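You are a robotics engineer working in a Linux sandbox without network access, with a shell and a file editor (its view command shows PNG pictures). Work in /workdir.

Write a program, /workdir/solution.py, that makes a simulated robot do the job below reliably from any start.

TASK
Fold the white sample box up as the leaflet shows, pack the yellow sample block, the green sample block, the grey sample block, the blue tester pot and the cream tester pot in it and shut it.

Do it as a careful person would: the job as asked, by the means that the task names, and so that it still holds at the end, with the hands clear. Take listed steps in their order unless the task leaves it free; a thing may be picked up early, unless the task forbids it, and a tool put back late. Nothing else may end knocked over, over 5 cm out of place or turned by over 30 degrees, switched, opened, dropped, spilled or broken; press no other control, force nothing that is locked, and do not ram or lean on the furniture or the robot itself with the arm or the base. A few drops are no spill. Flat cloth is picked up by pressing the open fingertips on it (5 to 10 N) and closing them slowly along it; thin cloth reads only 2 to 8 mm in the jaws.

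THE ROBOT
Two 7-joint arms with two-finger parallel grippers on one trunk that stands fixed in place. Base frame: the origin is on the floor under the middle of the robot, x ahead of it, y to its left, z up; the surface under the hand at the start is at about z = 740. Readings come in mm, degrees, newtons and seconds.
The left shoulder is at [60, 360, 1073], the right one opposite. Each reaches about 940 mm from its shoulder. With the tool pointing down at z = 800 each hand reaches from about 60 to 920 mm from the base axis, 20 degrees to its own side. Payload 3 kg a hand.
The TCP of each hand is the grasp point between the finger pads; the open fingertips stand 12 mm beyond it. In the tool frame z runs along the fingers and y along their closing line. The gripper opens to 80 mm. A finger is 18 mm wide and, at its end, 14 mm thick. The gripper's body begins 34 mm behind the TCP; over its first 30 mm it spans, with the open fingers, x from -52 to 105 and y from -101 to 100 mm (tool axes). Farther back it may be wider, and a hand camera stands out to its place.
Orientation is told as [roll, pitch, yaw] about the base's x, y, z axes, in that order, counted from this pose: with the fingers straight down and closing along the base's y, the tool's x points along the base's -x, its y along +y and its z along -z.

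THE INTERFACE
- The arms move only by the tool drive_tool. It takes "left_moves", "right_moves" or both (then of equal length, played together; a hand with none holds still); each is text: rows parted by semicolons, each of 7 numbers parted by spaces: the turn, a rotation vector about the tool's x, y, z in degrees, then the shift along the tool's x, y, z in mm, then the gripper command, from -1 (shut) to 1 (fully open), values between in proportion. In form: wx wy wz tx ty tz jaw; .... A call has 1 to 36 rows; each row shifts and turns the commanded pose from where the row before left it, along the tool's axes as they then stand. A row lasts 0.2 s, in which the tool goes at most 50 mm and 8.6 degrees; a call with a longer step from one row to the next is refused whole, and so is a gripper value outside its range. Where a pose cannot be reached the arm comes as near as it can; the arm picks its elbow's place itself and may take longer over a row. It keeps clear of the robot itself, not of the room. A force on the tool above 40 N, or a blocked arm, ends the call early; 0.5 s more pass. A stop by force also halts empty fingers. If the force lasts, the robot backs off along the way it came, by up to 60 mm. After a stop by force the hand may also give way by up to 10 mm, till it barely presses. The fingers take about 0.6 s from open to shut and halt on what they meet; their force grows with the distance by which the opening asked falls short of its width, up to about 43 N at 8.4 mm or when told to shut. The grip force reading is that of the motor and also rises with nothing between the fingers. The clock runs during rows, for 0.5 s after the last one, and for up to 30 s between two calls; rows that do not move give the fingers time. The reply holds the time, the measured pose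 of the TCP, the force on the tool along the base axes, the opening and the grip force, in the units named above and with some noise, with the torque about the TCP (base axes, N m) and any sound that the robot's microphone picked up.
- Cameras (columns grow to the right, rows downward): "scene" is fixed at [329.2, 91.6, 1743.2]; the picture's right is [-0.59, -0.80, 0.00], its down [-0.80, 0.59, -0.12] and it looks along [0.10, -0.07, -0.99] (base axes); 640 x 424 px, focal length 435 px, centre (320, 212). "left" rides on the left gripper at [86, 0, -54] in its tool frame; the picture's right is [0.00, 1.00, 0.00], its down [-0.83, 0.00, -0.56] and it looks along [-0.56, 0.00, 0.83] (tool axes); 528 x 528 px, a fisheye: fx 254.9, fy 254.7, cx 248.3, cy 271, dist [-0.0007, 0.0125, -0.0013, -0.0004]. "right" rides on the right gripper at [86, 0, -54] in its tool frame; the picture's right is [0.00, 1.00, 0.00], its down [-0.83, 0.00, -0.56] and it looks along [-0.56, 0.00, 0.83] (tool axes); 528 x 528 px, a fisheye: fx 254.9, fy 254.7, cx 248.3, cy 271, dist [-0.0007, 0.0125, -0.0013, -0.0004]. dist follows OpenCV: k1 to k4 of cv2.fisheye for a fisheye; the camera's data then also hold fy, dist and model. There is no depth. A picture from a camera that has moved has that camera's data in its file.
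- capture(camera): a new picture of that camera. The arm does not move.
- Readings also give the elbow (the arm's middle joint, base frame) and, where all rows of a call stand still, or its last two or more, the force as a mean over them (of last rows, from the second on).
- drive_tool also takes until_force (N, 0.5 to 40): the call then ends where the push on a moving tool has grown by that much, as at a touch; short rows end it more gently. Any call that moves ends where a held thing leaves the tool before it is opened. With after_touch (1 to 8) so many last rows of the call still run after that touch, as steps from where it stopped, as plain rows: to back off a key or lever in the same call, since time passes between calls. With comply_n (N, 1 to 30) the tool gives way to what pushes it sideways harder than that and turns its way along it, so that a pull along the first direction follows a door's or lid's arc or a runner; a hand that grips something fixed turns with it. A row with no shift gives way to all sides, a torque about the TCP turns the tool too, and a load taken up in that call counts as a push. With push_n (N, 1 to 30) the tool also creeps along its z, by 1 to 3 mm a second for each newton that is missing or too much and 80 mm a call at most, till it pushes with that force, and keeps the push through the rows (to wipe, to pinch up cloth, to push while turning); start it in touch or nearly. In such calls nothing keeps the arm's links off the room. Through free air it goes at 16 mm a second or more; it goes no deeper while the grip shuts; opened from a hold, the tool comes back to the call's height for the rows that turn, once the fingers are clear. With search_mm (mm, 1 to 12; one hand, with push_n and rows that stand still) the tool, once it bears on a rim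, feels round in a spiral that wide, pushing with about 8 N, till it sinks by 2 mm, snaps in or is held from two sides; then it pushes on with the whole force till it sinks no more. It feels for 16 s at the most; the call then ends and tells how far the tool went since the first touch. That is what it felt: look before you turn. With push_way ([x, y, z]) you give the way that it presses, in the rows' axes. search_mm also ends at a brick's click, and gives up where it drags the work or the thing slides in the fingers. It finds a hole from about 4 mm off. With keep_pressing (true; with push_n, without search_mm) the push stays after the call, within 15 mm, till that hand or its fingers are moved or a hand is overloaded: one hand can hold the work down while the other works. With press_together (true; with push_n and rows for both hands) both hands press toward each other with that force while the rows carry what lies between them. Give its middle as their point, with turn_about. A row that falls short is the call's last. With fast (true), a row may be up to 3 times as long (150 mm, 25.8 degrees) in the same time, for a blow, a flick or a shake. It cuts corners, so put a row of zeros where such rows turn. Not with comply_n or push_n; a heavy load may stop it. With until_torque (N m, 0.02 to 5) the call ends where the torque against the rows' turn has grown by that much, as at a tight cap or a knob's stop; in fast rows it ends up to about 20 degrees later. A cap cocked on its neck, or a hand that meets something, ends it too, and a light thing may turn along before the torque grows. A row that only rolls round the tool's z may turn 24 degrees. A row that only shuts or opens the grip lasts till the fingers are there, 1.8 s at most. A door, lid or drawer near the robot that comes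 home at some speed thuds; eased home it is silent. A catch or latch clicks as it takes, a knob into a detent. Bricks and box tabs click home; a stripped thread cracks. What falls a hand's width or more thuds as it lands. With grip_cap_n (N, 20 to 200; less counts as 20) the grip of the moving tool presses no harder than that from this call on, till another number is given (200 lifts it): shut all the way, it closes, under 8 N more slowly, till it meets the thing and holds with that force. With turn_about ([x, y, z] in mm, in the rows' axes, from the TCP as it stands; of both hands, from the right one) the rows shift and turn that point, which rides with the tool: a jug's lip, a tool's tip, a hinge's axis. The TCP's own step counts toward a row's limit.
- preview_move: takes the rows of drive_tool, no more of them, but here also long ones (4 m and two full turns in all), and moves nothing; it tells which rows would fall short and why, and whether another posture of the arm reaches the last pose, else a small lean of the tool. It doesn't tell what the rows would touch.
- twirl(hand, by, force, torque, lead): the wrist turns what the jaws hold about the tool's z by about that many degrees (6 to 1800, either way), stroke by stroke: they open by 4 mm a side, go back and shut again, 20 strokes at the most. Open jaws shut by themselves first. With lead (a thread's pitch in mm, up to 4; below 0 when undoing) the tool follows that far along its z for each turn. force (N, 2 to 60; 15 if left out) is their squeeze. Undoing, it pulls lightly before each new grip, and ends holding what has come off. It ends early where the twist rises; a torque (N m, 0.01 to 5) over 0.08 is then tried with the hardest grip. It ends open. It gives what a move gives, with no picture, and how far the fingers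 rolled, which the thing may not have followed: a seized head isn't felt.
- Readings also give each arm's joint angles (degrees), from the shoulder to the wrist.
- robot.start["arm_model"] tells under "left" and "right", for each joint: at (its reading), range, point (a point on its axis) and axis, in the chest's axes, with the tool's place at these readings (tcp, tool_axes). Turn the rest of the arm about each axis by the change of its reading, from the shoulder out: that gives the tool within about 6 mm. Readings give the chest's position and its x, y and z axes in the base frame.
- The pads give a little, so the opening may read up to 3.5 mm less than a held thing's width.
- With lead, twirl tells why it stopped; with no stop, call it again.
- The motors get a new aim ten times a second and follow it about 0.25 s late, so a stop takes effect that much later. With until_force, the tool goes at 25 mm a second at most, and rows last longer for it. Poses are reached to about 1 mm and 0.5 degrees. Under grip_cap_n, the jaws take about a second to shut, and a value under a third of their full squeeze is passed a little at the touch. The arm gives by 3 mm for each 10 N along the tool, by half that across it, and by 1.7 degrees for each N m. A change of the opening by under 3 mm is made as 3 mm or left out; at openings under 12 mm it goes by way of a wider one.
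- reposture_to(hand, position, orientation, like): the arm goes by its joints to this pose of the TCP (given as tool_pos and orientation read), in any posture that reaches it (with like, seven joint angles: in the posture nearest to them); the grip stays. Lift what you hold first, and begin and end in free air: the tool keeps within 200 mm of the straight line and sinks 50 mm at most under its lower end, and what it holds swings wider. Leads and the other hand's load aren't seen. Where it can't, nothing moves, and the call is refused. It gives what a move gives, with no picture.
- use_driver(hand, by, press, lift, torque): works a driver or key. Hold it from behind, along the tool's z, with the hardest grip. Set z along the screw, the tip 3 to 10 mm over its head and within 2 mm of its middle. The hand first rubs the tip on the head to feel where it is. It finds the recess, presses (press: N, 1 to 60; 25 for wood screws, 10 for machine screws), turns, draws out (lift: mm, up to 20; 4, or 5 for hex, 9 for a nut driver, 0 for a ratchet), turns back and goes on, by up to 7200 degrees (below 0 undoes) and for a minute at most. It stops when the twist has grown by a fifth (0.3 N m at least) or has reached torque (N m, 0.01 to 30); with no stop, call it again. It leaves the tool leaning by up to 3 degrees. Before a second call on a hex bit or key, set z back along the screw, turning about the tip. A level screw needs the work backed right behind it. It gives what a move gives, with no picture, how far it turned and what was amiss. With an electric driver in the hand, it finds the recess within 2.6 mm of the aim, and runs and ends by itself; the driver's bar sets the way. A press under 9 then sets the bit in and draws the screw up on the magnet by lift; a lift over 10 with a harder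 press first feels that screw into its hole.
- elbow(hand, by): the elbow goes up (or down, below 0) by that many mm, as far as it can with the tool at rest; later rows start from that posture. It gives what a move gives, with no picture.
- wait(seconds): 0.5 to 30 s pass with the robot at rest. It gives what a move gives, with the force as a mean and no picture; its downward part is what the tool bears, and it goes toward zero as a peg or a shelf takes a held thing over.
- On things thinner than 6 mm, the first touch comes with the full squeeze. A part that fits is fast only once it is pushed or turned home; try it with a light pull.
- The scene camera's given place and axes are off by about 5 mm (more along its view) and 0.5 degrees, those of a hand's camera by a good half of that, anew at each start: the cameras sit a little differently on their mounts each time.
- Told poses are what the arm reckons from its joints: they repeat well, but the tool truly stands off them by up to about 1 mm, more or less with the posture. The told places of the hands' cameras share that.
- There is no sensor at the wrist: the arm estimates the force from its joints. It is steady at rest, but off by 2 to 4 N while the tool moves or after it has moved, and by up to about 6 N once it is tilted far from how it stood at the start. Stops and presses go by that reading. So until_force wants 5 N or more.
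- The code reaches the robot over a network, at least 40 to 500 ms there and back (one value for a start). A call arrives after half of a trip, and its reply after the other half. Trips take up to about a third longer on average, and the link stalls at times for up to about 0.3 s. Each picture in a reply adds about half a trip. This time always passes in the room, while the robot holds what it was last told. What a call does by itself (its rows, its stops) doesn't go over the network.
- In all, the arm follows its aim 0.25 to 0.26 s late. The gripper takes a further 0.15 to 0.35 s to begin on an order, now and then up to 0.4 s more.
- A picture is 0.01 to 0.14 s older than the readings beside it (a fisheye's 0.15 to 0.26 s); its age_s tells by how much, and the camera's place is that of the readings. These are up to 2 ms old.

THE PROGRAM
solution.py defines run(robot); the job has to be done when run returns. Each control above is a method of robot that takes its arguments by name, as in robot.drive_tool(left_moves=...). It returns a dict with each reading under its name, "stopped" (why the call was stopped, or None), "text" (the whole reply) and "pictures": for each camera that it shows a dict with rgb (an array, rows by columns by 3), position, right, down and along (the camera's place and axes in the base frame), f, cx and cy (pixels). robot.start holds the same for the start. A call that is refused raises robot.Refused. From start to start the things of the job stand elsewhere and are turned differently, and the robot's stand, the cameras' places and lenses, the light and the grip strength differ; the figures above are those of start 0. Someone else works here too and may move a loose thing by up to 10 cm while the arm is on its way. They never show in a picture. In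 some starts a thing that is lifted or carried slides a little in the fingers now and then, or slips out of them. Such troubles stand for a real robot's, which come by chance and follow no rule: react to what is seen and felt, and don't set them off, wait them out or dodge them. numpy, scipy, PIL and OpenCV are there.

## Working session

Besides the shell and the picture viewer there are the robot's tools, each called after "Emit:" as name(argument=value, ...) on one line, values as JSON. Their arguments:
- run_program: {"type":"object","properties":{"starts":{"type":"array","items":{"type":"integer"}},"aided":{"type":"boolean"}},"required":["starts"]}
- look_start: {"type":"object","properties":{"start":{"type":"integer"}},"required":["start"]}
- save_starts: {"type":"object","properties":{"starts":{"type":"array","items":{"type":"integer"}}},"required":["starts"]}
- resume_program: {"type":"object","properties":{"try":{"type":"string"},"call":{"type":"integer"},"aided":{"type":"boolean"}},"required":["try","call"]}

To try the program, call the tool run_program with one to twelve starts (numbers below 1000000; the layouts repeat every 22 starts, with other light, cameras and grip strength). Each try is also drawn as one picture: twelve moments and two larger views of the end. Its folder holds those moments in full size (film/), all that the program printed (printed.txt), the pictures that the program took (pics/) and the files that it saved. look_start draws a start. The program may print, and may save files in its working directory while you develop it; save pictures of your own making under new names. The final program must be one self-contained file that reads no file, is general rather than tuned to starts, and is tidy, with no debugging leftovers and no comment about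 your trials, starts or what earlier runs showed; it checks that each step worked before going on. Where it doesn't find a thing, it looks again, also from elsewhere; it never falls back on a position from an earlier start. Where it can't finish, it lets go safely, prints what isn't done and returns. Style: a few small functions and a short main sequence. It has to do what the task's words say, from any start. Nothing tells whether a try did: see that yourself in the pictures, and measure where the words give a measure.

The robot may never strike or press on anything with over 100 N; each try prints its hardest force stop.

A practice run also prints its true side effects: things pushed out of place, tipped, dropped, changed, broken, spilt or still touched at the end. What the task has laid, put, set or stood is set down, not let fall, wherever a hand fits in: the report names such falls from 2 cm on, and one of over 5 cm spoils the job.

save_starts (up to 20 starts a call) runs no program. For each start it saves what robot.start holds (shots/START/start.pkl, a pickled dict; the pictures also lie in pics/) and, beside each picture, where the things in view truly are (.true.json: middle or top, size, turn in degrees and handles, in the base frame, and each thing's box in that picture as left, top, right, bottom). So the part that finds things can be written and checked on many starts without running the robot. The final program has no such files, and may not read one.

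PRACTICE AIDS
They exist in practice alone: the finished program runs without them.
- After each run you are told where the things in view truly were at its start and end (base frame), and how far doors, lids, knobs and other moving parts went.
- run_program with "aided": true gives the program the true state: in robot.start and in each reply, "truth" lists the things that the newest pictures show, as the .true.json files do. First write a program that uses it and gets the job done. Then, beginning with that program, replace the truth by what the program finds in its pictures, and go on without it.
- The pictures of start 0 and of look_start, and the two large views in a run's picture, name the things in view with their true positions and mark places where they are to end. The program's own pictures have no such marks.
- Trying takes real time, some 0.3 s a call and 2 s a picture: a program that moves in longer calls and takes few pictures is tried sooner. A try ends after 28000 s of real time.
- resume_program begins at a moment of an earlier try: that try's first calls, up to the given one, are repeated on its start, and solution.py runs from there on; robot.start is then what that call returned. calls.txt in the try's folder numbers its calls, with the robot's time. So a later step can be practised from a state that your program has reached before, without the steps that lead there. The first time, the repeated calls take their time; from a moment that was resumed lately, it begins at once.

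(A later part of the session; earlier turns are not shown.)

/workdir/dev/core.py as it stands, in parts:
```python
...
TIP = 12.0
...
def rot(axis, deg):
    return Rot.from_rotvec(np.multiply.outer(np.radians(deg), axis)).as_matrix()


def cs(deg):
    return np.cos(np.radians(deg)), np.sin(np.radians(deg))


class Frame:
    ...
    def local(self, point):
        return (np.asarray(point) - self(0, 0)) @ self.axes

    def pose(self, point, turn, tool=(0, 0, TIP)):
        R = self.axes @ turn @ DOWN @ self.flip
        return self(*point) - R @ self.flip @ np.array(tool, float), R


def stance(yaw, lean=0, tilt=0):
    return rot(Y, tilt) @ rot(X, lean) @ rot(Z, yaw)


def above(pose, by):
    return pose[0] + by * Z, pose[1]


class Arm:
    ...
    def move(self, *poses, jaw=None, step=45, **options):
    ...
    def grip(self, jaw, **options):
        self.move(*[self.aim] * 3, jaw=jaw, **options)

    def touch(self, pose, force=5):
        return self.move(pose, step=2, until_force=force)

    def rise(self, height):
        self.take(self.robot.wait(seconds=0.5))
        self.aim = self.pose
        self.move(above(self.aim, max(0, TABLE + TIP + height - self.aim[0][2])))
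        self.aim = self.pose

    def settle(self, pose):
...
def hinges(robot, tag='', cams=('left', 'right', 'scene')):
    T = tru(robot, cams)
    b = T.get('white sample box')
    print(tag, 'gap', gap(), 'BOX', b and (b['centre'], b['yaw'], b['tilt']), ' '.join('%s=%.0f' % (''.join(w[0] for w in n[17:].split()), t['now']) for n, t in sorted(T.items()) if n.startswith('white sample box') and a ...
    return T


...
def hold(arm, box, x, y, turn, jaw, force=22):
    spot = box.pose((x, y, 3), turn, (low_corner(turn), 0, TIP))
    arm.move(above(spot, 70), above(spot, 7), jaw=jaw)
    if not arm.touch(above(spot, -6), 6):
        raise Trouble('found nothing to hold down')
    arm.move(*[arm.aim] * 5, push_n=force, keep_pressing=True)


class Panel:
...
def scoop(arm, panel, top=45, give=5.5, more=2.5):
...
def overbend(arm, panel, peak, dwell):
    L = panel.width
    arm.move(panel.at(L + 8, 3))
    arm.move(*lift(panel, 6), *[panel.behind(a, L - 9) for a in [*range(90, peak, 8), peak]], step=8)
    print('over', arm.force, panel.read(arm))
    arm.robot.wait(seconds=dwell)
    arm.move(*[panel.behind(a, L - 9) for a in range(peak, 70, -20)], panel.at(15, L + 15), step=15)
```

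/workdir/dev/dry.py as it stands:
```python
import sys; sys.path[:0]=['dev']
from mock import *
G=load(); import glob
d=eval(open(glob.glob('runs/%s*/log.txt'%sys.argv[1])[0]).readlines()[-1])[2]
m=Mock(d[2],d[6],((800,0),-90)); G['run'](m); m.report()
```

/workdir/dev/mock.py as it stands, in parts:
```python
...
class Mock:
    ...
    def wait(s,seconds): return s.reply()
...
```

Emit:
resume_program(try="039_start4", call=281, aided=true)

```text
start 4: the program crashed; ended at 734 s after 30 calls; force stops 1, the hardest at 45 N; side effects: sample box right side is still touched; picture: runs/040_start4/film.png
truly, at the start (base frame, mm): white sample box middle [427.0, 6.0, 742.0], turned -2.0 degrees; yellow sample block middle [610.0, 242.0, 749.0], turned 153.0 degrees; white sample box inside top [427.0, 8.0, 743.0], turned -2.0 degrees; green sample block middle [634.0, 125.0, 749.0], turned -52.0 degrees; grey sample block middle [612.0, -97.0, 749.0], turned 76.0 degrees; blue tester pot middle [544.0, -192.0, 749.0], turned -110.0 degrees; cream tester pot middle [615.0, -207.0, 749.0], turned 18.0 degrees; white sample box right lid wing middle [531.0, 210.0, 741.0], turned to 0.0 degrees (shut 90.0, open 0.0); white sample box lid middle [435.0, 211.0, 741.0], turned to 0.1 degrees (shut 90.0, open 0.0); white sample box right back ear middle [536.0, 106.0, 742.0], turned to -0.0 degrees (shut 90.0, open 0.0); white sample box lid flap middle [440.0, 306.0, 741.0], turned to -0.0 degrees (shut 90.0, open 0.0); white sample box back wall middle [431.0, 111.0, 742.0], turned to -0.1 degrees (shut 90.0, open 0.0); white sample box left lid wing middle [341.0, 218.0, 741.0], turned to 0.0 degrees (shut 90.0, open 0.0); white sample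 box left back ear middle [326.0, 115.0, 742.0], turned to -0.0 degrees (shut 90.0, open 0.0); white sample box right side middle [532.0, 1.0, 742.0], turned to -0.0 degrees (shut 90.0, open 0.0); white sample box right front ear middle [527.0, -106.0, 742.0], turned to 0.0 degrees (shut 90.0, open 0.0)
truly, at the end (base frame, mm): white sample box middle [427.0, -133.0, 743.0], turned -1.0 degrees; yellow sample block middle [612.0, 334.0, 749.0], turned -180.0 degrees; white sample box inside top [427.0, -131.0, 744.0], turned -1.0 degrees; green sample block middle [634.0, 125.0, 749.0], turned -52.0 degrees; grey sample block middle [612.0, -97.0, 749.0], turned 76.0 degrees; blue tester pot middle [544.0, -192.0, 749.0], turned -110.0 degrees; cream tester pot middle [615.0, -207.0, 749.0], turned 18.0 degrees; white sample box right side middle [510.0, -134.0, 765.0], turned to 88.5 degrees (shut 90.0, open 0.0); white sample box wall top middle [427.0, -211.0, 791.0], turned to 78.0 degrees (shut 90.0, open 0.0); white sample box inner wall middle [426.0, -207.0, 768.0], turned to 100.9 degrees (shut 90.0, open 0.0); white sample box front wall middle [426.0, -214.0, 767.0], turned to 89.5 degrees (shut 90.0, open 0.0); white sample box right back ear middle [484.0, -53.0, 766.0], turned to 85.1 degrees (shut 90.0, open 0.0); white sample box lid flap middle [433.0, 86.0, 884.0], turned to 103.1 degrees (shut 90.0, open 0.0); white sample box back wall middle [429.0, -33.0, 758.0], turned to 40.8 degrees (shut 90.0, open 0.0); white sample box left side middle [345.0, -131.0, 768.0], turned to 88.6 degrees (shut 90.0, open 0.0); white sample box left back ear middle [373.0, -52.0, 768.0], turned to 85.7 degrees (shut 90.0, open 0.0)
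truly, parts that move: white sample box right lid wing turns from 90 (shut) to 0 (open) degrees: 0 at the start, 0 to 156.4 on the way, 93.7 at the end; white sample box lid turns from 90 (shut) to 0 (open) degrees: 0.1 at the start, -0.3 to 0.1 on the way, -0.3 at the end; white sample box right back ear turns from 90 (shut) to 0 (open) degrees: -0 at the start, -0 to 85.2 on the way, 85.1 at the end; white sample box lid flap turns from 90 (shut) to 0 (open) degrees: -0 at the start, -0 to 171.3 on the way, 103.1 at the end; white sample box back wall turns from 90 (shut) to 0 (open) degrees: -0.1 at the start, -0.1 to 41.4 on the way, 40.8 at the end; white sample box left lid wing turns from 90 (shut) to 0 (open) degrees: 0 at the start, 0 to 154.6 on the way, 92.6 at the end; white sample box left back ear turns from 90 (shut) to 0 (open) degrees: -0 at the start, -0 to 85.7 on the way, 85.7 at the end; white sample box right side turns from 90 (shut) to 0 (open) degrees: -0 at the start, -0 to 88.6 on the way, 88.5 at the end
[-59.7  49.2  80.5 160.6 -83.5  41.    5.2]
scoop z0 -0.1 edge 34.4 pre 4.2 f 6.2 > [-6.1  0.9 -0.1] gap 66 BOX ([427.0, -111.0, 794.0], 0.0, 40) bw=40 lbe=86 llw=27 ls=89 lf=103 rbe=85 rlw=94 rs=89
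   end -1.0 gap 62 BOX ([427.0, -111.0, 794.0], -1.0, 40) bw=40 lbe=86 llw=51 ls=89 lf=103 rbe=85 rlw=94 rs=89
[-47.3  52.1  67.3 156.7 -91.1  38.1  11.6]
over [ 2.8 -3.2  4.5] (np.float64(-27.679034736395238), np.float64(14.02690258615155))
wing gap 117 BOX ([427.0, -111.0, 794.0], -1.0, 40) bw=40 lbe=86 llw=93 ls=89 lf=103 rbe=85 rlw=94 rs=89
w 0.0
  >> stopped in row 20 (right hand): the force on the tool passed its limit at 45 N (the readings are from after the stop); the commanded pose is now the m
HELD 382 [([-81.6, 62.4, 95.4, 151.7, -71.8, 68.2, -22.2], [182.1, 621.9, 1225.8]), ([-61.8, 64.5, 66.1, 136.3, -75.1, 35.2, -31.2], [268.0, -588.1, 1178.9])] [ 510.  -173.5  803.1]
Traceback (most recent call last):
  File "solution.py", line 276, in run
    F.move(*[tipped(B, a, P, 25 - a) for a in range(38, -1, -2)]); print(F.force)
    ~~~~~~^^^^^^^^^^^^^^^^^^^^^^^^^^^^^^^^^^^^^^^^^^^^^^^^^^^^^^^
  File "solution.py", line 94, in move
    raise Trouble(f'the {self.name} arm was held up')
<run_path>.Trouble: the right arm was held up
```

```bash
cd /workdir; tail -1 runs/040_start4/calls.txt | cut -c1-100
cat > dev/t26.py <<'E'
def lidp(B, a, r=138, lean=-15):
    c, s = cs(a)
    if a <= 90:
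        y, z = 81.5 + (r + 47) * c + 2 * s, 1.5 + (r + 47) * s - 2 * c
    else:
        y, z = 81.5 + r * c + 2 * s, 48.3 + r * s - 2 * c
    return B.pose((0, y, z), stance(-90, lean), (-9, 0, TIP))
def run(robot, B=Frame(427, -133, -1)):
    F, K = Arm(robot, 'right'), Arm(robot, 'left')
    F.grip(60); F.rise(120)
    F.move(B.pose((0, -100, 120), stance(90, 25)))
    spot = B.pose((0, -76, 51), stance(90, 25), (0, 0, TIP))
    F.move(above(spot, 12), jaw=80); F.touch(above(spot, -6), 6); F.move(*[F.aim] * 5, push_n=8, keep_pressing=True)
    K.move(B.pose((0, 330, 150), stance(-90, -15)), jaw=0)
    K.move(B.pose((0, 262, 108), stance(-90, -15), (-9, 0, TIP)))
    K.move(*[lidp(B, a, 143 + 12 * (a < 50)) for a in range(38, 92, 4)], step=15)
    hinges(robot, 'up %s' % K.force)
    K.move(*[lidp(B, a) for a in range(94, 127, 4)], step=15)
    hinges(robot, '126 %s' % K.force)
    F.rise(5); F.move(B.pose((0, -200, 100), stance(90, 25)))
    hinges(robot, 'free %s' % K.force)
    for a0, a1 in ((130, 150), (152, 164), (166, 172), (174, 178)):
        K.move(*[lidp(B, a, 130) for a in range(a0, a1 + 1, 2)], step=15)
        hinges(robot, '%d %s' % (a1, K.force))
    K.touch(above(K.aim, -10), 10)
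    hinges(robot, 'home %s %s' % (K.force, B.local(K.pose[0])))
    K.rise(55); K.move(above(K.aim, 60), step=5)
    robot.wait(seconds=20)
    hinges(robot, 'end')
E
./mk t26; python3 dev/dry.py 040
```

```text
311 734.2 s drive_tool
   run:262 rise | eyr -596 ;
   run:263 move | eyr -644 ;
   run:265 move | eyr -636 ;
   run:265 touch | eyr -628 ;
   run:266 move | eyl -643 ;
   run:267 move | eyl -627 ;
   run:268 move | eyl -602 ;
   run:270 move | eyl -465 ;
   run:272 move | eyr -655 ;
```

Emit:
resume_program(try="040_start4", call=311, aided=true)

```text
start 4: the program ran to its end; ended at 803 s after 50 calls; force stops 1, the hardest at 45 N; side effects: sample box lid is still touched; picture: runs/041_start4/film.png
truly, at the start (base frame, mm): white sample box middle [427.0, 6.0, 742.0], turned -2.0 degrees; yellow sample block middle [610.0, 242.0, 749.0], turned 153.0 degrees; white sample box inside top [427.0, 8.0, 743.0], turned -2.0 degrees; green sample block middle [634.0, 125.0, 749.0], turned -52.0 degrees; grey sample block middle [612.0, -97.0, 749.0], turned 76.0 degrees; blue tester pot middle [544.0, -192.0, 749.0], turned -110.0 degrees; cream tester pot middle [615.0, -207.0, 749.0], turned 18.0 degrees; white sample box right lid wing middle [531.0, 210.0, 741.0], turned to 0.0 degrees (shut 90.0, open 0.0); white sample box lid middle [435.0, 211.0, 741.0], turned to 0.1 degrees (shut 90.0, open 0.0); white sample box right back ear middle [536.0, 106.0, 742.0], turned to -0.0 degrees (shut 90.0, open 0.0); white sample box lid flap middle [440.0, 306.0, 741.0], turned to -0.0 degrees (shut 90.0, open 0.0); white sample box back wall middle [431.0, 111.0, 742.0], turned to -0.1 degrees (shut 90.0, open 0.0); white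 sample box left lid wing middle [341.0, 218.0, 741.0], turned to 0.0 degrees (shut 90.0, open 0.0); white sample box left back ear middle [326.0, 115.0, 742.0], turned to -0.0 degrees (shut 90.0, open 0.0); white sample box right side middle [532.0, 1.0, 742.0], turned to -0.0 degrees (shut 90.0, open 0.0); white sample box right front ear middle [527.0, -106.0, 742.0], turned to 0.0 degrees (shut 90.0, open 0.0)
truly, at the end (base frame, mm): white sample box middle [406.0, -167.0, 742.0], turned -7.0 degrees; yellow sample block middle [612.0, 334.0, 749.0], turned -180.0 degrees; green sample block middle [634.0, 125.0, 749.0], turned -52.0 degrees; grey sample block middle [612.0, -97.0, 749.0], turned 76.0 degrees; blue tester pot middle [544.0, -192.0, 749.0], turned -110.0 degrees; cream tester pot middle [615.0, -207.0, 749.0], turned 18.0 degrees; white sample box lid middle [408.0, -145.0, 829.0], turned to 65.0 degrees (shut 90.0, open 0.0); white sample box lid flap middle [400.0, -215.0, 852.0], turned to 102.9 degrees (shut 90.0, open 0.0); white sample box right lid wing middle [482.0, -166.0, 815.0], turned to 93.5 degrees (shut 90.0, open 0.0); white sample box left lid wing middle [331.0, -148.0, 815.0], turned to 92.3 degrees (shut 90.0, open 0.0); white sample box wall top middle [396.0, -245.0, 789.0], turned to 80.2 degrees (shut 90.0, open 0.0); white sample box right side middle [487.0, -177.0, 765.0], turned to 89.3 degrees (shut 90.0, open 0.0); white sample box inner wall middle [397.0, -242.0, 766.0], turned to 98.8 degrees (shut 90.0, open 0.0); white sample box front wall middle [396.0, -249.0, 765.0], turned to 89.5 degrees (shut 90.0, open 0.0); white sample box right back ear middle [470.0, -96.0, 765.0], turned to 89.0 degrees (shut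 90.0, open 0.0); white sample box back wall middle [416.0, -83.0, 765.0], turned to 82.8 degrees (shut 90.0, open 0.0)
truly, parts that move: white sample box right lid wing turns from 90 (shut) to 0 (open) degrees: 0 at the start, 0 to 93.7 on the way, 93.5 at the end; white sample box lid turns from 90 (shut) to 0 (open) degrees: 0.1 at the start, -0.4 to 92.4 on the way, 65 at the end; white sample box right back ear turns from 90 (shut) to 0 (open) degrees: -0 at the start, -0 to 90.1 on the way, 89 at the end; white sample box lid flap turns from 90 (shut) to 0 (open) degrees: -0 at the start, -0 to 103.1 on the way, 102.9 at the end; white sample box back wall turns from 90 (shut) to 0 (open) degrees: -0.1 at the start, -0.1 to 90.6 on the way, 82.8 at the end; white sample box left lid wing turns from 90 (shut) to 0 (open) degrees: 0 at the start, 0 to 154.6 on the way, 92.3 at the end; white sample box left back ear turns from 90 (shut) to 0 (open) degrees: -0 at the start, -0 to 90 on the way, 90 at the end; white sample box right side turns from 90 (shut) to 0 (open) degrees: -0 at the start, -0 to 91.6 on the way, 89.3 at the end
up [ 0.   0.1 -0.4] gap 210 BOX ([407.0, -126.0, 742.0], -6.0, 0) bw=87 fw=90 iw=99 lbe=89 llw=92 ls=89 l=6 lf=103 rbe=89 rlw=94 rs=89 wt=80
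126 [ 0.2 -0.4 -0.7] gap 124 BOX ([408.0, -125.0, 743.0], -6.0, 1) bw=90 fw=90 iw=99 llw=92 ls=89 l=37 lf=103 rbe=90 rlw=94 rs=89 wt=80
free [ 0.2 -0.4 -0.7] gap 224 BOX ([404.0, -149.0, 741.0], -6.0, 0) bw=90 fw=90 iw=99 lbe=90 llw=92 l=29 lf=103 rbe=90 rlw=94 rs=89 wt=80
150 [-0.1 -2.2  1.5] gap 185 BOX ([406.0, -153.0, 741.0], -6.0, 0) bw=90 fw=90 iw=99 llw=92 l=54 lf=103 rbe=90 rlw=94 rs=89 wt=80
164 [2.4 0.2 1.4] gap 172 BOX ([407.0, -153.0, 741.0], -6.0, 0) bw=90 fw=90 iw=99 lbe=90 llw=92 ls=89 l=70 lf=103 rbe=90 rlw=94 rs=89 wt=80
172 [1.6 0.1 1.8] gap 168 BOX ([407.0, -154.0, 741.0], -6.0, 0) bw=90 fw=90 lbe=90 llw=92 ls=89 l=80 lf=103 rbe=90 rlw=94 rs=89 wt=80
178 [ 2.  -0.6  0.4] gap 168 BOX ([407.0, -153.0, 741.0], -6.0, 0) bw=90 fw=90 iw=99 llw=92 ls=89 l=89 lf=103 rlw=94 rs=89 wt=80
home [0.7 1.3 8.4] [  0.5 -36.4  59. ] gap 169 BOX None bw=91 fw=90 iw=99 llw=92 ls=90 l=92 lf=103 rlw=94 rs=90 wt=80
end gap 167 BOX ([406.0, -167.0, 742.0], -7.0, 0) bw=83 fw=90 iw=99 llw=92 ls=89 l=65 lf=103 rbe=89 rlw=94 rs=89 wt=80
```

```bash
cd /workdir; grep -il "click" runs/*/printed.txt; grep -h -i "click\|sound\|heard" runs/*/printed.txt | sort | uniq -c | cut -c1-160 | head; tail -14 runs/041_start4/calls.txt | cut -c1-80
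```

```text
348 772.4 s capture
349 772.8 s capture
350 773.1 s capture
351 775.0 s drive_tool
352 775.2 s capture
353 775.5 s capture
354 775.9 s capture
355 777.2 s wait
356 778.1 s drive_tool
357 781.3 s drive_tool
358 802.0 s wait
359 802.2 s capture
360 802.6 s capture
361 802.9 s capture
```

View /workdir/runs/041_start4/film.png

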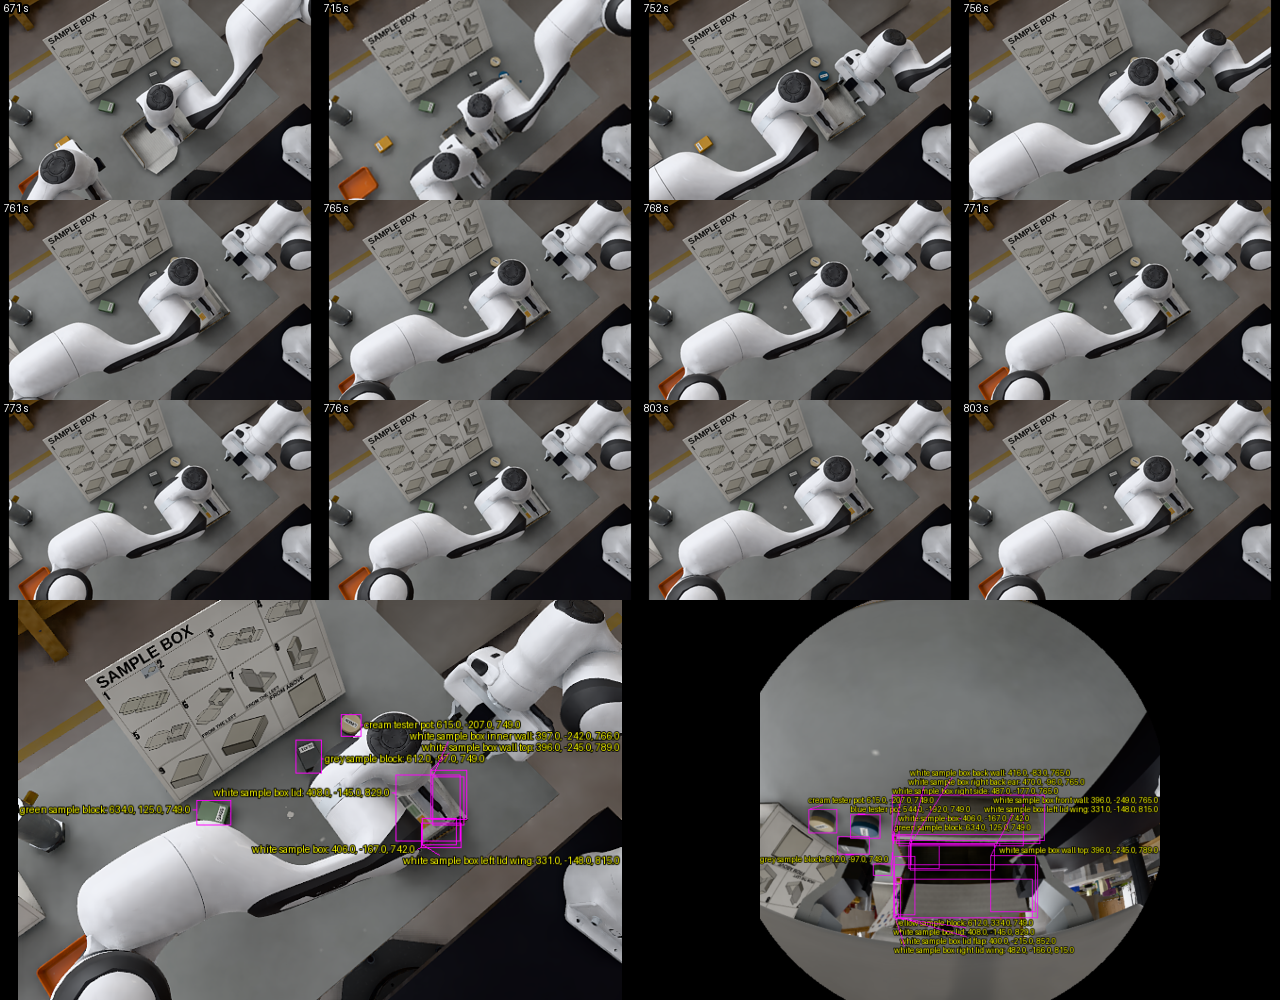

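```bash
cd /workdir
cat > dev/t27.py <<'E'
def run(robot, B=Frame(407, -153, -6)):
    F, K = Arm(robot, 'right'), Arm(robot, 'left')
    for _ in range(8):
        robot.wait(seconds=30)
    hinges(robot, 'held')
    K.rise(55); K.move(above(K.aim, 30), step=3)
    hinges(robot, '30')
    K.move(B.pose((0, 0, 170), stance(-90, -15)), B.pose((0, 100, 240), stance(-90, -15)), B.pose((0, 250, 240), stance(-90, -15)), step=8)
    hinges(robot, 'free')
    robot.wait(seconds=30)
    hinges(robot, 'end')
E
./mk t27
```

```text
(no output)
```

Emit:
resume_program(try="041_start4", call=354, aided=true)

```text
start 4: the program ran to its end; ended at 1072 s after 26 calls; force stops 1, the hardest at 45 N; side effects: none; picture: runs/042_start4/film.png
truly, at the start (base frame, mm): white sample box middle [427.0, 6.0, 742.0], turned -2.0 degrees; yellow sample block middle [610.0, 242.0, 749.0], turned 153.0 degrees; white sample box inside top [427.0, 8.0, 743.0], turned -2.0 degrees; green sample block middle [634.0, 125.0, 749.0], turned -52.0 degrees; grey sample block middle [612.0, -97.0, 749.0], turned 76.0 degrees; blue tester pot middle [544.0, -192.0, 749.0], turned -110.0 degrees; cream tester pot middle [615.0, -207.0, 749.0], turned 18.0 degrees; white sample box right lid wing middle [531.0, 210.0, 741.0], turned to 0.0 degrees (shut 90.0, open 0.0); white sample box lid middle [435.0, 211.0, 741.0], turned to 0.1 degrees (shut 90.0, open 0.0); white sample box right back ear middle [536.0, 106.0, 742.0], turned to -0.0 degrees (shut 90.0, open 0.0); white sample box lid flap middle [440.0, 306.0, 741.0], turned to -0.0 degrees (shut 90.0, open 0.0); white sample box back wall middle [431.0, 111.0, 742.0], turned to -0.1 degrees (shut 90.0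, open 0.0); white sample box left lid wing middle [341.0, 218.0, 741.0], turned to 0.0 degrees (shut 90.0, open 0.0); white sample box left back ear middle [326.0, 115.0, 742.0], turned to -0.0 degrees (shut 90.0, open 0.0); white sample box right side middle [532.0, 1.0, 742.0], turned to -0.0 degrees (shut 90.0, open 0.0); white sample box right front ear middle [527.0, -106.0, 742.0], turned to 0.0 degrees (shut 90.0, open 0.0)
truly, at the end (base frame, mm): white sample box middle [405.0, -163.0, 742.0], turned -7.0 degrees; yellow sample block middle [612.0, 334.0, 749.0], turned -180.0 degrees; green sample block middle [634.0, 125.0, 749.0], turned -52.0 degrees; grey sample block middle [612.0, -97.0, 749.0], turned 76.0 degrees; blue tester pot middle [544.0, -192.0, 749.0], turned -110.0 degrees; cream tester pot middle [615.0, -207.0, 749.0], turned 18.0 degrees; white sample box wall top middle [396.0, -241.0, 789.0], turned to 80.2 degrees (shut 90.0, open 0.0); white sample box front wall middle [396.0, -244.0, 765.0], turned to 89.5 degrees (shut 90.0, open 0.0); white sample box inner wall middle [396.0, -237.0, 766.0], turned to 98.8 degrees (shut 90.0, open 0.0); white sample box right side middle [486.0, -173.0, 765.0], turned to 89.4 degrees (shut 90.0, open 0.0); white sample box lid flap middle [410.0, -125.0, 911.0], turned to 102.9 degrees (shut 90.0, open 0.0); white sample box left side middle [324.0, -154.0, 765.0], turned to 89.2 degrees (shut 90.0, open 0.0); white sample box lid middle [414.0, -82.0, 851.0], turned to 57.6 degrees (shut 90.0, open 0.0); white sample box right lid wing middle [488.0, -108.0, 847.0], turned to 91.7 degrees (shut 90.0, open 0.0); white sample box left lid wing middle [336.0, -91.0, 847.0], turned to 90.9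 degrees (shut 90.0, open 0.0); white sample box right back ear middle [469.0, -90.0, 765.0], turned to 86.7 degrees (shut 90.0, open 0.0)
truly, parts that move: white sample box right lid wing turns from 90 (shut) to 0 (open) degrees: 0 at the start, 0 to 93.6 on the way, 91.7 at the end; white sample box lid turns from 90 (shut) to 0 (open) degrees: 0.1 at the start, -0.4 to 92.4 on the way, 57.6 at the end; white sample box right back ear turns from 90 (shut) to 0 (open) degrees: -0 at the start, -0 to 90 on the way, 86.7 at the end; white sample box lid flap turns from 90 (shut) to 0 (open) degrees: -0 at the start, -0 to 103.4 on the way, 102.9 at the end; white sample box back wall turns from 90 (shut) to 0 (open) degrees: -0.1 at the start, -0.1 to 90.6 on the way, 53.5 at the end; white sample box left lid wing turns from 90 (shut) to 0 (open) degrees: 0 at the start, 0 to 92.5 on the way, 90.9 at the end; white sample box left back ear turns from 90 (shut) to 0 (open) degrees: -0 at the start, -0 to 86.6 on the way, 86.6 at the end; white sample box right side turns from 90 (shut) to 0 (open) degrees: -0 at the start, -0 to 91.6 on the way, 89.4 at the end
held gap 169 BOX ([408.0, -154.0, 741.0], -6.0, 0) bw=90 fw=90 iw=99 llw=91 ls=90 l=92 rbe=90 rfe=90 rlw=92 rs=90 wt=80
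30 gap 166 BOX ([406.0, -162.0, 741.0], -6.0, 0) bw=85 fw=90 iw=99 llw=91 ls=89 l=77 lf=103 rbe=89 rlw=92 rs=89 wt=80
free gap 455 BOX ([405.0, -163.0, 742.0], -7.0, 0) fw=90 iw=99 lbe=87 llw=91 ls=89 l=58 lf=103 rbe=87 rlw=92 rs=89 wt=80
end gap 455 BOX ([405.0, -163.0, 742.0], -7.0, 0) fw=90 iw=99 llw=91 ls=89 l=58 lf=103 rbe=87 rlw=92 rs=89 wt=80
```

```bash
cd /workdir
cat > dev/shut.py <<'E'
def tipped(B, a, point):
    return B.pose(np.array([0, 81.5, 1.5]) + rot(X, -a) @ (np.array(point) - [0, 81.5, 1.5]), stance(90, -a))
def lidp(B, a, r=112, lean=-20):
    c, s = cs(a)
    if a <= 90:
        y, z = 81.5 + (r + 47) * c + 1.5 * s, 1.5 + (r + 47) * s - 1.5 * c
    else:
        y, z = 81.5 + r * c + 1.5 * s, 48.3 + r * s - 1.5 * c
    return B.pose((0, y, z), stance(-90, lean), (-9, 0, TIP))
def tuckp(B, phi, a, r=31):
    c, s = cs(phi); c2, s2 = cs(a)
    return B.pose((0, 81.5 - 153 * c - r * c2 - s2, 48.3 + 153 * s - r * s2 + c2), stance(90, 25), (-9, 0, TIP))
def shut(robot, F, K, B):
    stop = lambda y, z=24: B.pose((0, y, z), stance(90, 24), (-9, 0, TIP))
    F.move(stop(-130, 130), stop(-100), stop(-84), jaw=70)
    K.move(B.pose((0, 330, 150), stance(-90, -20)), jaw=0)
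    K.move(B.pose((0, 262, 108), stance(-90, -20), (-9, 0, TIP)))
    K.move(*[lidp(B, a, np.interp(a, (38, 60, 86), (160, 145, 112))) for a in range(38, 92, 4)], step=15)
    K.move(*[lidp(B, a) for a in range(94, 136, 4)], step=15)
    hinges(robot, '134 %s' % K.force)
    F.move(stop(-150), jaw=0)
    K.move(*[lidp(B, a) for a in [*range(138, 163, 4), 163]], step=15)
    hinges(robot, '163 %s' % K.force)
    F.move(stop(-150, 110), tuckp(B, 17, 5, 45), *[tuckp(B, 17, a) for a in range(5, 50, 6)], step=15)
    hinges(robot, 'tuck47 %s' % F.force)
    F.move(*[tuckp(B, 17, a) for a in range(50, 88, 4)], step=15)
    hinges(robot, 'tuck86 %s' % F.force)
    K.move(*[lidp(B, a) for a in range(164, 171, 1)], step=15)
    hinges(robot, '170 %s' % K.force)
    F.move(stop(-150, 80))
    K.move(*[lidp(B, a) for a in range(171, 179, 1)], step=15)
    K.touch(above(K.aim, -12), 10)
    robot.wait(seconds=20)
    hinges(robot, 'home %s %s' % (K.force, B.local(K.pose[0])))
    K.move(above(K.aim, 25), step=2)
    hinges(robot, 'eased')
    K.move(B.pose((0, 0, 170), stance(-90, -15)), B.pose((0, 100, 240), stance(-90, -15)), step=8)
    robot.wait(seconds=20)
    hinges(robot, 'end')
E
cat > dev/t28.py <<'E'
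def run(robot, B=Frame(425.5, -130.5, 0)):
    F, K = Arm(robot, 'right'), Arm(robot, 'left')
    hold(F, B, 0, 147, stance(90), 80, 28)
    K.settle(B.pose((0, 345, 90), stance(0)))
    scoop(K, Panel(B, (0, 281.3), (0, 1), 39, stance(0), -3, 0), give=4.5, more=1.5)
    overbend(K, Panel(B, (0, 281.3), (0, 1), 39, stance(-90, -8), 0, 0, (-9, 0, TIP)), 96, .5)
    K.move(B.pose((0, 320, 90), stance(-90)))
    for s in (1, -1):
        F.rise(10)
        hold(F, B, -10 * s, 147, stance(90), 70, 28)
        K.move(B.pose((s * 100, 280, 80), stance(-90, -8)), jaw=0)
        K.settle(B.pose((s * 120, 245, 80), stance(-90, -8)))
        scoop(K, Panel(B, (s * 77, 240), (s, 0), 38, stance(-90, -8), -3, 0), give=4.5, more=1.5)
        overbend(K, Panel(B, (s * 77, 248), (s, 0), 38, stance(-90, -15), 0, 0), 160, 15)
        K.move(B.pose((s * 60, 280, 80), stance(-90, -15)))
        hinges(robot, 'wing', ('left',))
    K.settle(B.pose((0, 420, 150), stance(-90)))
    F.rise(80)
    P = (81.5, -40, 30)
    F.move(B.pose((0, 140, 170), stance(90)), tipped(B, 40, (81.5, -40, 90)), tipped(B, 40, P), jaw=40)
    F.grip(0, grip_cap_n=20); print('w', F.width)
    F.move(*[tipped(B, a, P) for a in range(38, 0, -2)]); print(F.force)
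    F.grip(30)
    F.move(tipped(B, 0, (81.5, -40, 120)))
    T = hinges(robot, 'down')
    b = T['white sample box']; B = Frame(*b['centre'][:2], b['yaw'])
    shut(robot, F, K, B)
E
cat dev/core.py dev/ik.py dev/shut.py dev/t28.py > solution.py; sed -i 's/^    return T or {.wing.*$/    return T or {"white sample box": {"centre": [425.5, -130.5, 742], "yaw": 0, "tilt": 0}}/' dev/core.py;  cat dev/core.py dev/ik.py dev/shut.py dev/t28.py > solution.py; python3 dev/dry.py 033 | sed 's/ey[lr] -[0-9]* ;//g' | grep -v '| *$'
```

```text
   run:318 shut | hand 4 block/block;  
```

Emit:
resume_program(try="033_start4", call=212, aided=true)

```text
start 4: the program crashed; ended at 522 s after 8 calls; force stops 1, the hardest at 40 N; side effects: sample box lid is still touched; sample box flap is still touched; picture: runs/043_start4/film.png
truly, at the start (base frame, mm): white sample box middle [427.0, 6.0, 742.0], turned -2.0 degrees; yellow sample block middle [610.0, 242.0, 749.0], turned 153.0 degrees; white sample box inside top [427.0, 8.0, 743.0], turned -2.0 degrees; green sample block middle [634.0, 125.0, 749.0], turned -52.0 degrees; grey sample block middle [612.0, -97.0, 749.0], turned 76.0 degrees; blue tester pot middle [544.0, -192.0, 749.0], turned -110.0 degrees; cream tester pot middle [615.0, -207.0, 749.0], turned 18.0 degrees; white sample box right lid wing middle [531.0, 210.0, 741.0], turned to 0.0 degrees (shut 90.0, open 0.0); white sample box lid middle [435.0, 211.0, 741.0], turned to 0.1 degrees (shut 90.0, open 0.0); white sample box right back ear middle [536.0, 106.0, 742.0], turned to -0.0 degrees (shut 90.0, open 0.0); white sample box lid flap middle [440.0, 306.0, 741.0], turned to -0.0 degrees (shut 90.0, open 0.0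); white sample box back wall middle [431.0, 111.0, 742.0], turned to -0.1 degrees (shut 90.0, open 0.0); white sample box left lid wing middle [341.0, 218.0, 741.0], turned to 0.0 degrees (shut 90.0, open 0.0); white sample box left back ear middle [326.0, 115.0, 742.0], turned to -0.0 degrees (shut 90.0, open 0.0); white sample box right side middle [532.0, 1.0, 742.0], turned to -0.0 degrees (shut 90.0, open 0.0); white sample box right front ear middle [527.0, -106.0, 742.0], turned to 0.0 degrees (shut 90.0, open 0.0)
truly, at the end (base frame, mm): white sample box middle [426.0, -113.0, 794.0], turned 0.0 degrees; yellow sample block middle [612.0, 334.0, 749.0], turned -180.0 degrees; green sample block middle [634.0, 125.0, 749.0], turned -52.0 degrees; grey sample block middle [612.0, -97.0, 749.0], turned 76.0 degrees; blue tester pot middle [544.0, -192.0, 749.0], turned -110.0 degrees; cream tester pot middle [615.0, -207.0, 749.0], turned 18.0 degrees; white sample box lid flap middle [427.0, 169.0, 742.0], turned to 0.0 degrees (shut 90.0, open 0.0); white sample box back wall middle [426.0, -27.0, 741.0], turned to 40.4 degrees (shut 90.0, open 0.0); white sample box lid middle [426.0, 73.0, 741.0], turned to -0.0 degrees (shut 90.0, open 0.0); white sample box right back ear middle [482.0, -36.0, 761.0], turned to 85.2 degrees (shut 90.0, open 0.0); white sample box left back ear middle [370.0, -36.0, 761.0], turned to 85.7 degrees (shut 90.0, open 0.0); white sample box right lid wing middle [521.0, 76.0, 742.0], turned to 0.1 degrees (shut 90.0, open 0.0); white sample box left lid wing middle [331.0, 77.0, 742.0], turned to 0.1 degrees (shut 90.0, open 0.0); white sample box right side middle [508.0, -98.0, 812.0], turned to 88.6 degrees (shut 90.0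, open 0.0); white sample box left side middle [344.0, -97.0, 812.0], turned to 88.6 degrees (shut 90.0, open 0.0); white sample box front wall middle [425.0, -160.0, 865.0], turned to 89.5 degrees (shut 90.0, open 0.0)
truly, parts that move: white sample box right lid wing turns from 90 (shut) to 0 (open) degrees: 0 at the start, 0 to 0.1 on the way, 0.1 at the end; white sample box lid turns from 90 (shut) to 0 (open) degrees: 0.1 at the start, -0 to 0.1 on the way, -0 at the end; white sample box right back ear turns from 90 (shut) to 0 (open) degrees: -0 at the start, -0 to 85.2 on the way, 85.2 at the end; white sample box lid flap turns from 90 (shut) to 0 (open) degrees: -0 at the start, -0 to 0.1 on the way, 0 at the end; white sample box back wall turns from 90 (shut) to 0 (open) degrees: -0.1 at the start, -0.1 to 40.4 on the way, 40.4 at the end; white sample box left lid wing turns from 90 (shut) to 0 (open) degrees: 0 at the start, 0 to 0.1 on the way, 0.1 at the end; white sample box left back ear turns from 90 (shut) to 0 (open) degrees: -0 at the start, -0 to 85.7 on the way, 85.7 at the end; white sample box right side turns from 90 (shut) to 0 (open) degrees: -0 at the start, -0 to 88.6 on the way, 88.6 at the end
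  >> stopped in row 4 (left hand): the force on the tool passed its limit at 40 N (the readings are from after the stop); the commanded pose is now the mea
HELD 74 [([-52.0, 52.0, 61.4, 144.3, -86.4, 47.1, 81.2], [285.0, 531.1, 1237.1]), ([-18.1, 61.0, 60.1, 123.1, -77.5, 50.9, 2.6], [363.9, -384.0, 1190.1])] [425.7 202.2 753. ]
Traceback (most recent call last):
  File "solution.py", line 296, in run
    scoop(K, Panel(B, (0, 281.3), (0, 1), 39, stance(0), -3, 0), give=4.5, more=1.5)
    ~~~~~^^^^^^^^^^^^^^^^^^^^^^^^^^^^^^^^^^^^^^^^^^^^^^^^^^^^^^^^^^^^^^^^^^^^^^^^^^^
  File "solution.py", line 180, in scoop
    arm.move(panel.at(aim, -1), step=3)
    ~~~~~~~~^^^^^^^^^^^^^^^^^^^^^^^^^^^
  File "solution.py", line 94, in move
    raise Trouble(f'the {self.name} arm was held up')
<run_path>.Trouble: the left arm was held up
```

```bash
cd /workdir
sed -i 's/39, stance(0), -3, 0)/39, stance(0, 0, 8), -3, 0)/' dev/t28.py
sed -i 's/r=112, lean=-20/r=104, lean=-20/; s/return B.pose((0, y, z), stance(-90, lean)/return B.pose((20 * (a > 130), y, z), stance(-90, lean)/; s/(160, 145, 112)/(160, 145, 104)/; s/return B.pose((0, 81.5 - 153/return B.pose((-20, 81.5 - 153/' dev/shut.py
sed -i 's/20 \* (a > 130)/20/; s/K.move(B.pose((0, 262, 108)/K.move(B.pose((20, 262, 108)/' dev/shut.py
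cat dev/core.py dev/ik.py dev/shut.py dev/t28.py > solution.py; python3 dev/dry.py 033 | sed 's/ey[lr] -[0-9]* ;//g' | grep -v '| *$'
```

```text
(no output)
```

Emit:
resume_program(try="033_start4", call=212, aided=true)

```text
start 4: the program ran to its end; ended at 748 s after 117 calls; force stops 0; side effects: none; picture: runs/044_start4/film.png
truly, at the start (base frame, mm): white sample box middle [427.0, 6.0, 742.0], turned -2.0 degrees; yellow sample block middle [610.0, 242.0, 749.0], turned 153.0 degrees; white sample box inside top [427.0, 8.0, 743.0], turned -2.0 degrees; green sample block middle [634.0, 125.0, 749.0], turned -52.0 degrees; grey sample block middle [612.0, -97.0, 749.0], turned 76.0 degrees; blue tester pot middle [544.0, -192.0, 749.0], turned -110.0 degrees; cream tester pot middle [615.0, -207.0, 749.0], turned 18.0 degrees; white sample box right lid wing middle [531.0, 210.0, 741.0], turned to 0.0 degrees (shut 90.0, open 0.0); white sample box lid middle [435.0, 211.0, 741.0], turned to 0.1 degrees (shut 90.0, open 0.0); white sample box right back ear middle [536.0, 106.0, 742.0], turned to -0.0 degrees (shut 90.0, open 0.0); white sample box lid flap middle [440.0, 306.0, 741.0], turned to -0.0 degrees (shut 90.0, open 0.0); white sample box back wall middle [431.0, 111.0, 742.0], turned to -0.1 degrees (shut 90.0, open 0.0); white sample box left lid wing middle [341.0, 218.0, 741.0], turned to 0.0 degrees (shut 90.0, open 0.0); white sample box left back ear middle [326.0, 115.0, 742.0], turned to -0.0 degrees (shut 90.0, open 0.0); white sample box right side middle [532.0, 1.0, 742.0], turned to -0.0 degrees (shut 90.0, open 0.0); white sample box right front ear middle [527.0, -106.0, 742.0], turned to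 0.0 degrees (shut 90.0, open 0.0)
truly, at the end (base frame, mm): white sample box middle [424.0, -139.0, 741.0], turned -2.0 degrees; yellow sample block middle [612.0, 334.0, 749.0], turned -180.0 degrees; green sample block middle [634.0, 125.0, 749.0], turned -52.0 degrees; grey sample block middle [612.0, -97.0, 749.0], turned 76.0 degrees; blue tester pot middle [544.0, -192.0, 749.0], turned -110.0 degrees; cream tester pot middle [615.0, -207.0, 749.0], turned 18.0 degrees; white sample box wall top middle [421.0, -217.0, 789.0], turned to 76.8 degrees (shut 90.0, open 0.0); white sample box front wall middle [421.0, -220.0, 765.0], turned to 89.6 degrees (shut 90.0, open 0.0); white sample box inner wall middle [421.0, -213.0, 767.0], turned to 102.1 degrees (shut 90.0, open 0.0); white sample box lid flap middle [422.0, -199.0, 791.0], turned to 62.0 degrees (shut 90.0, open 0.0); white sample box right side middle [506.0, -141.0, 765.0], turned to 88.3 degrees (shut 90.0, open 0.0); white sample box lid middle [425.0, -112.0, 795.0], turned to 107.4 degrees (shut 90.0, open 0.0); white sample box left side middle [342.0, -136.0, 765.0], turned to 88.3 degrees (shut 90.0, open 0.0); white sample box right back ear middle [504.0, -89.0, 765.0], turned to 172.0 degrees (shut 90.0, open 0.0); white sample box back wall middle [427.0, -47.0, 763.0], turned to 64.1 degrees (shut 90.0, open 0.0); white sample box left back ear middle [347.0, -84.0, 765.0], turned to 172.0 degrees (shut 90.0, open 0.0)
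truly, parts that move: white sample box right lid wing turns from 90 (shut) to 0 (open) degrees: 0 at the start, 0 to 153 on the way, 108.8 at the end; white sample box lid turns from 90 (shut) to 0 (open) degrees: 0.1 at the start, -0.4 to 109.3 on the way, 107.4 at the end; white sample box right back ear turns from 90 (shut) to 0 (open) degrees: -0 at the start, -0 to 172 on the way, 172 at the end; white sample box lid flap turns from 90 (shut) to 0 (open) degrees: -0 at the start, -0 to 92.6 on the way, 62 at the end; white sample box back wall turns from 90 (shut) to 0 (open) degrees: -0.1 at the start, -0.1 to 64.7 on the way, 64.1 at the end; white sample box left lid wing turns from 90 (shut) to 0 (open) degrees: 0 at the start, 0 to 152.5 on the way, 108.8 at the end; white sample box left back ear turns from 90 (shut) to 0 (open) degrees: -0 at the start, -0 to 172 on the way, 172 at the end; white sample box right side turns from 90 (shut) to 0 (open) degrees: -0 at the start, -0 to 89.8 on the way, 88.3 at the end
-0.2 edge 37.1 pre 4.7 f 13.5 > [ 0.7 10.6 -1.2] gap 70 BOX ([426.0, -113.0, 794.0], 0.0, 40) bw=40 fw=90 lbe=86 ls=89 lf=16 rbe=85 rs=89
   end 6.9 gap 64 BOX ([426.0, -113.0, 794.0], 0.0, 40) bw=40 fw=90 lbe=86 ls=89 lf=44 rbe=85 rs=89
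over [ 0.7  3.  -0.1] (np.float64(-0.8266895494368782), np.float64(31.414095384426787))
scoop z0 -0.1 edge 38.2 pre 4.2 f 14.4 > [13.9 -0.7 -3.4] gap 71 BOX ([427.0, -112.0, 794.0], 0.0, 40) bw=40 fw=90 lbe=86 ls=89 lf=48 rbe=85 rlw=14 rs=89
   end 7.6 gap 67 BOX ([427.0, -112.0, 794.0], 0.0, 40) bw=40 fw=90 lbe=86 ls=89 lf=48 rbe=85 rlw=40 rs=89
over [ 2.4 -2.3  5.7] (np.float64(-25.97731667191846), np.float64(15.122676637866675))
wing gap 89 BOX ([427.0, -111.0, 794.0], 1.0, 40) bw=40 fw=90 lbe=86 ls=89 lf=48 rbe=85 rlw=92 rs=89
scoop z0 0.0 edge 38.1 pre 4.3 f 7.2 > [-7.  -0.9 -5.6] gap 70 BOX ([427.0, -111.0, 794.0], 0.0, 40) bw=40 fw=90 lbe=86 llw=13 ls=89 lf=48 rbe=85 rlw=92 rs=89
   end 2.7 gap 66 BOX ([427.0, -111.0, 794.0], 0.0, 40) bw=40 fw=90 lbe=86 llw=38 ls=89 lf=48 rbe=85 rlw=92 rs=89
over [ 1.4 -3.3  4.8] (np.float64(-27.293208814762693), np.float64(15.274208460486761))
wing gap 90 BOX ([427.0, -111.0, 794.0], 0.0, 40) bw=40 fw=90 lbe=86 llw=91 ls=89 lf=48 rbe=85 rlw=92 rs=89
w 2.4
[-0.3 -1.9  2.2]
down gap 365 BOX ([426.0, -130.0, 741.0], 0.0, 0) bw=40 fw=90 iw=101 lbe=86 llw=91 ls=89 lf=48 rbe=86 rlw=92 rs=90 wt=78
134 [2.1 0.6 0.7] gap 149 BOX ([426.0, -140.0, 761.0], 0.0, 14) bw=49 fw=90 iw=101 llw=102 ls=89 l=101 lf=48 rbe=167 rlw=102 rs=89 wt=78
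163 [ 0.7 -1.2  1.7] gap 170 BOX ([424.0, -143.0, 741.0], -1.0, 0) bw=61 fw=90 iw=101 lbe=172 llw=100 ls=89 l=101 lf=48 rlw=100 rs=89 wt=78
tuck47 [-0.9 -0.9  3. ] gap 106 BOX ([424.0, -144.0, 741.0], -1.0, 0) bw=62 fw=90 iw=101 lbe=172 llw=100 ls=89 l=101 lf=52 rbe=172 rlw=100 rs=89 wt=78
tuck86 [-0.3 -3.1 -0.4] gap 90 BOX ([424.0, -139.0, 741.0], -2.0, 0) bw=62 fw=90 iw=101 llw=100 ls=89 l=101 lf=78 rbe=172 rlw=100 rs=89 wt=78
170 [-0.2 -0.3  5.2] gap 84 BOX ([424.0, -139.0, 741.0], -2.0, 0) bw=64 fw=90 iw=101 lbe=172 llw=104 ls=88 l=106 lf=61 rbe=172 rlw=104 rs=88 wt=78
home [ 4.1 -3.1  6.3] [ 19.3 -11.4  70.6] gap 159 BOX ([424.0, -139.0, 741.0], -2.0, 0) bw=64 fw=90 iw=102 llw=116 ls=88 l=109 lf=62 rbe=172 rlw=116 rs=88 wt=77
eased gap 159 BOX ([424.0, -139.0, 741.0], -2.0, 0) bw=64 fw=90 iw=102 llw=110 l=108 lf=62 rbe=172 rlw=110 rs=88 wt=77
end gap 299 BOX ([424.0, -139.0, 741.0], -2.0, 0) bw=64 fw=90 iw=102 lbe=172 ls=88 l=107 lf=62 rbe=172 rs=88 wt=77
```

```bash
cd /workdir; ls runs/044_start4/film runs/044_start4/pics | tr '\n' ' ' | cut -c1-1500; echo; grep -n capture runs/044_start4/calls.txt | tail -28 | awk '{printf "%s ", $1}'; echo; sed -n '282,298p' runs/044_start4/calls.txt | cut -c1-60
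```

```text
runs/044_start4/film: 00_507s.png 01_508s.png 02_569s.png 03_600s.png 04_635s.png 05_671s.png 06_676s.png 07_685s.png 08_689s.png 09_715s.png 10_748s.png 11_748s.png  runs/044_start4/pics: 258_scene.json 258_scene.png 269_left.json 269_left.png 271_left.json 271_left.png 292_left.json 292_left.png 294_left.json 294_left.png 302_left.json 302_left.png 317_left.json 317_left.png 319_left.json 319_left.png 327_left.json 327_left.png 336_left.json 336_left.png 337_right.json 337_right.png 338_scene.json 338_scene.png 344_left.json 344_left.png 345_right.json 345_right.png 346_scene.json 346_scene.png 349_left.json 349_left.png 350_right.json 350_right.png 351_scene.json 351_scene.png 353_left.json 353_left.png 354_right.json 354_right.png 355_scene.json 355_scene.png 357_left.json 357_left.png 358_right.json 358_right.png 359_scene.json 359_scene.png 361_left.json 361_left.png 362_right.json 362_right.png 363_scene.json 363_scene.png 368_left.json 368_left.png 369_right.json 369_right.png 370_scene.json 370_scene.png 372_left.json 372_left.png 373_right.json 373_right.png 374_scene.json 374_scene.png 377_left.json 377_left.png 378_right.json 378_right.png 379_scene.json 379_scene.png 

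277:277 286:286 287:287 288:288 294:294 295:295 296:296 299:299 300:300 301:301 303:303 304:304 305:305 307:307 308:308 309:309 311:311 312:312 313:313 318:318 319:319 320:320 322:322 323:323 324:324 327:327 328:328 329:329 
282 650.4 s drive_tool
283 655.0 s drive_tool
284 656.7 s drive_tool
285 657.8 s drive_tool
286 658.0 s capture
287 658.4 s capture
288 658.8 s capture
289 661.0 s drive_tool
290 662.5 s drive_tool
291 663.6 s drive_tool
292 667.4 s drive_tool
293 670.3 s drive_tool
294 670.5 s capture
295 670.9 s capture
296 671.2 s capture
297 673.0 s drive_tool
298 675.3 s drive_tool
```

```bash
cd /workdir; python3 - <<'E'
from PIL import Image
p='runs/044_start4/pics/'
ims=[Image.open(p+'345_right.png').crop((60,100,460,500)),Image.open(p+'344_left.png').crop((60,100,460,500)),Image.open(p+'346_scene.png').crop((300,80,500,280)).resize((400,400))]
o=Image.new('RGB',(1200,400))
for i,m in enumerate(ims): o.paste(m,(400*i,0))
o.save('v/a.png')
E
```

```text
(no output)
```

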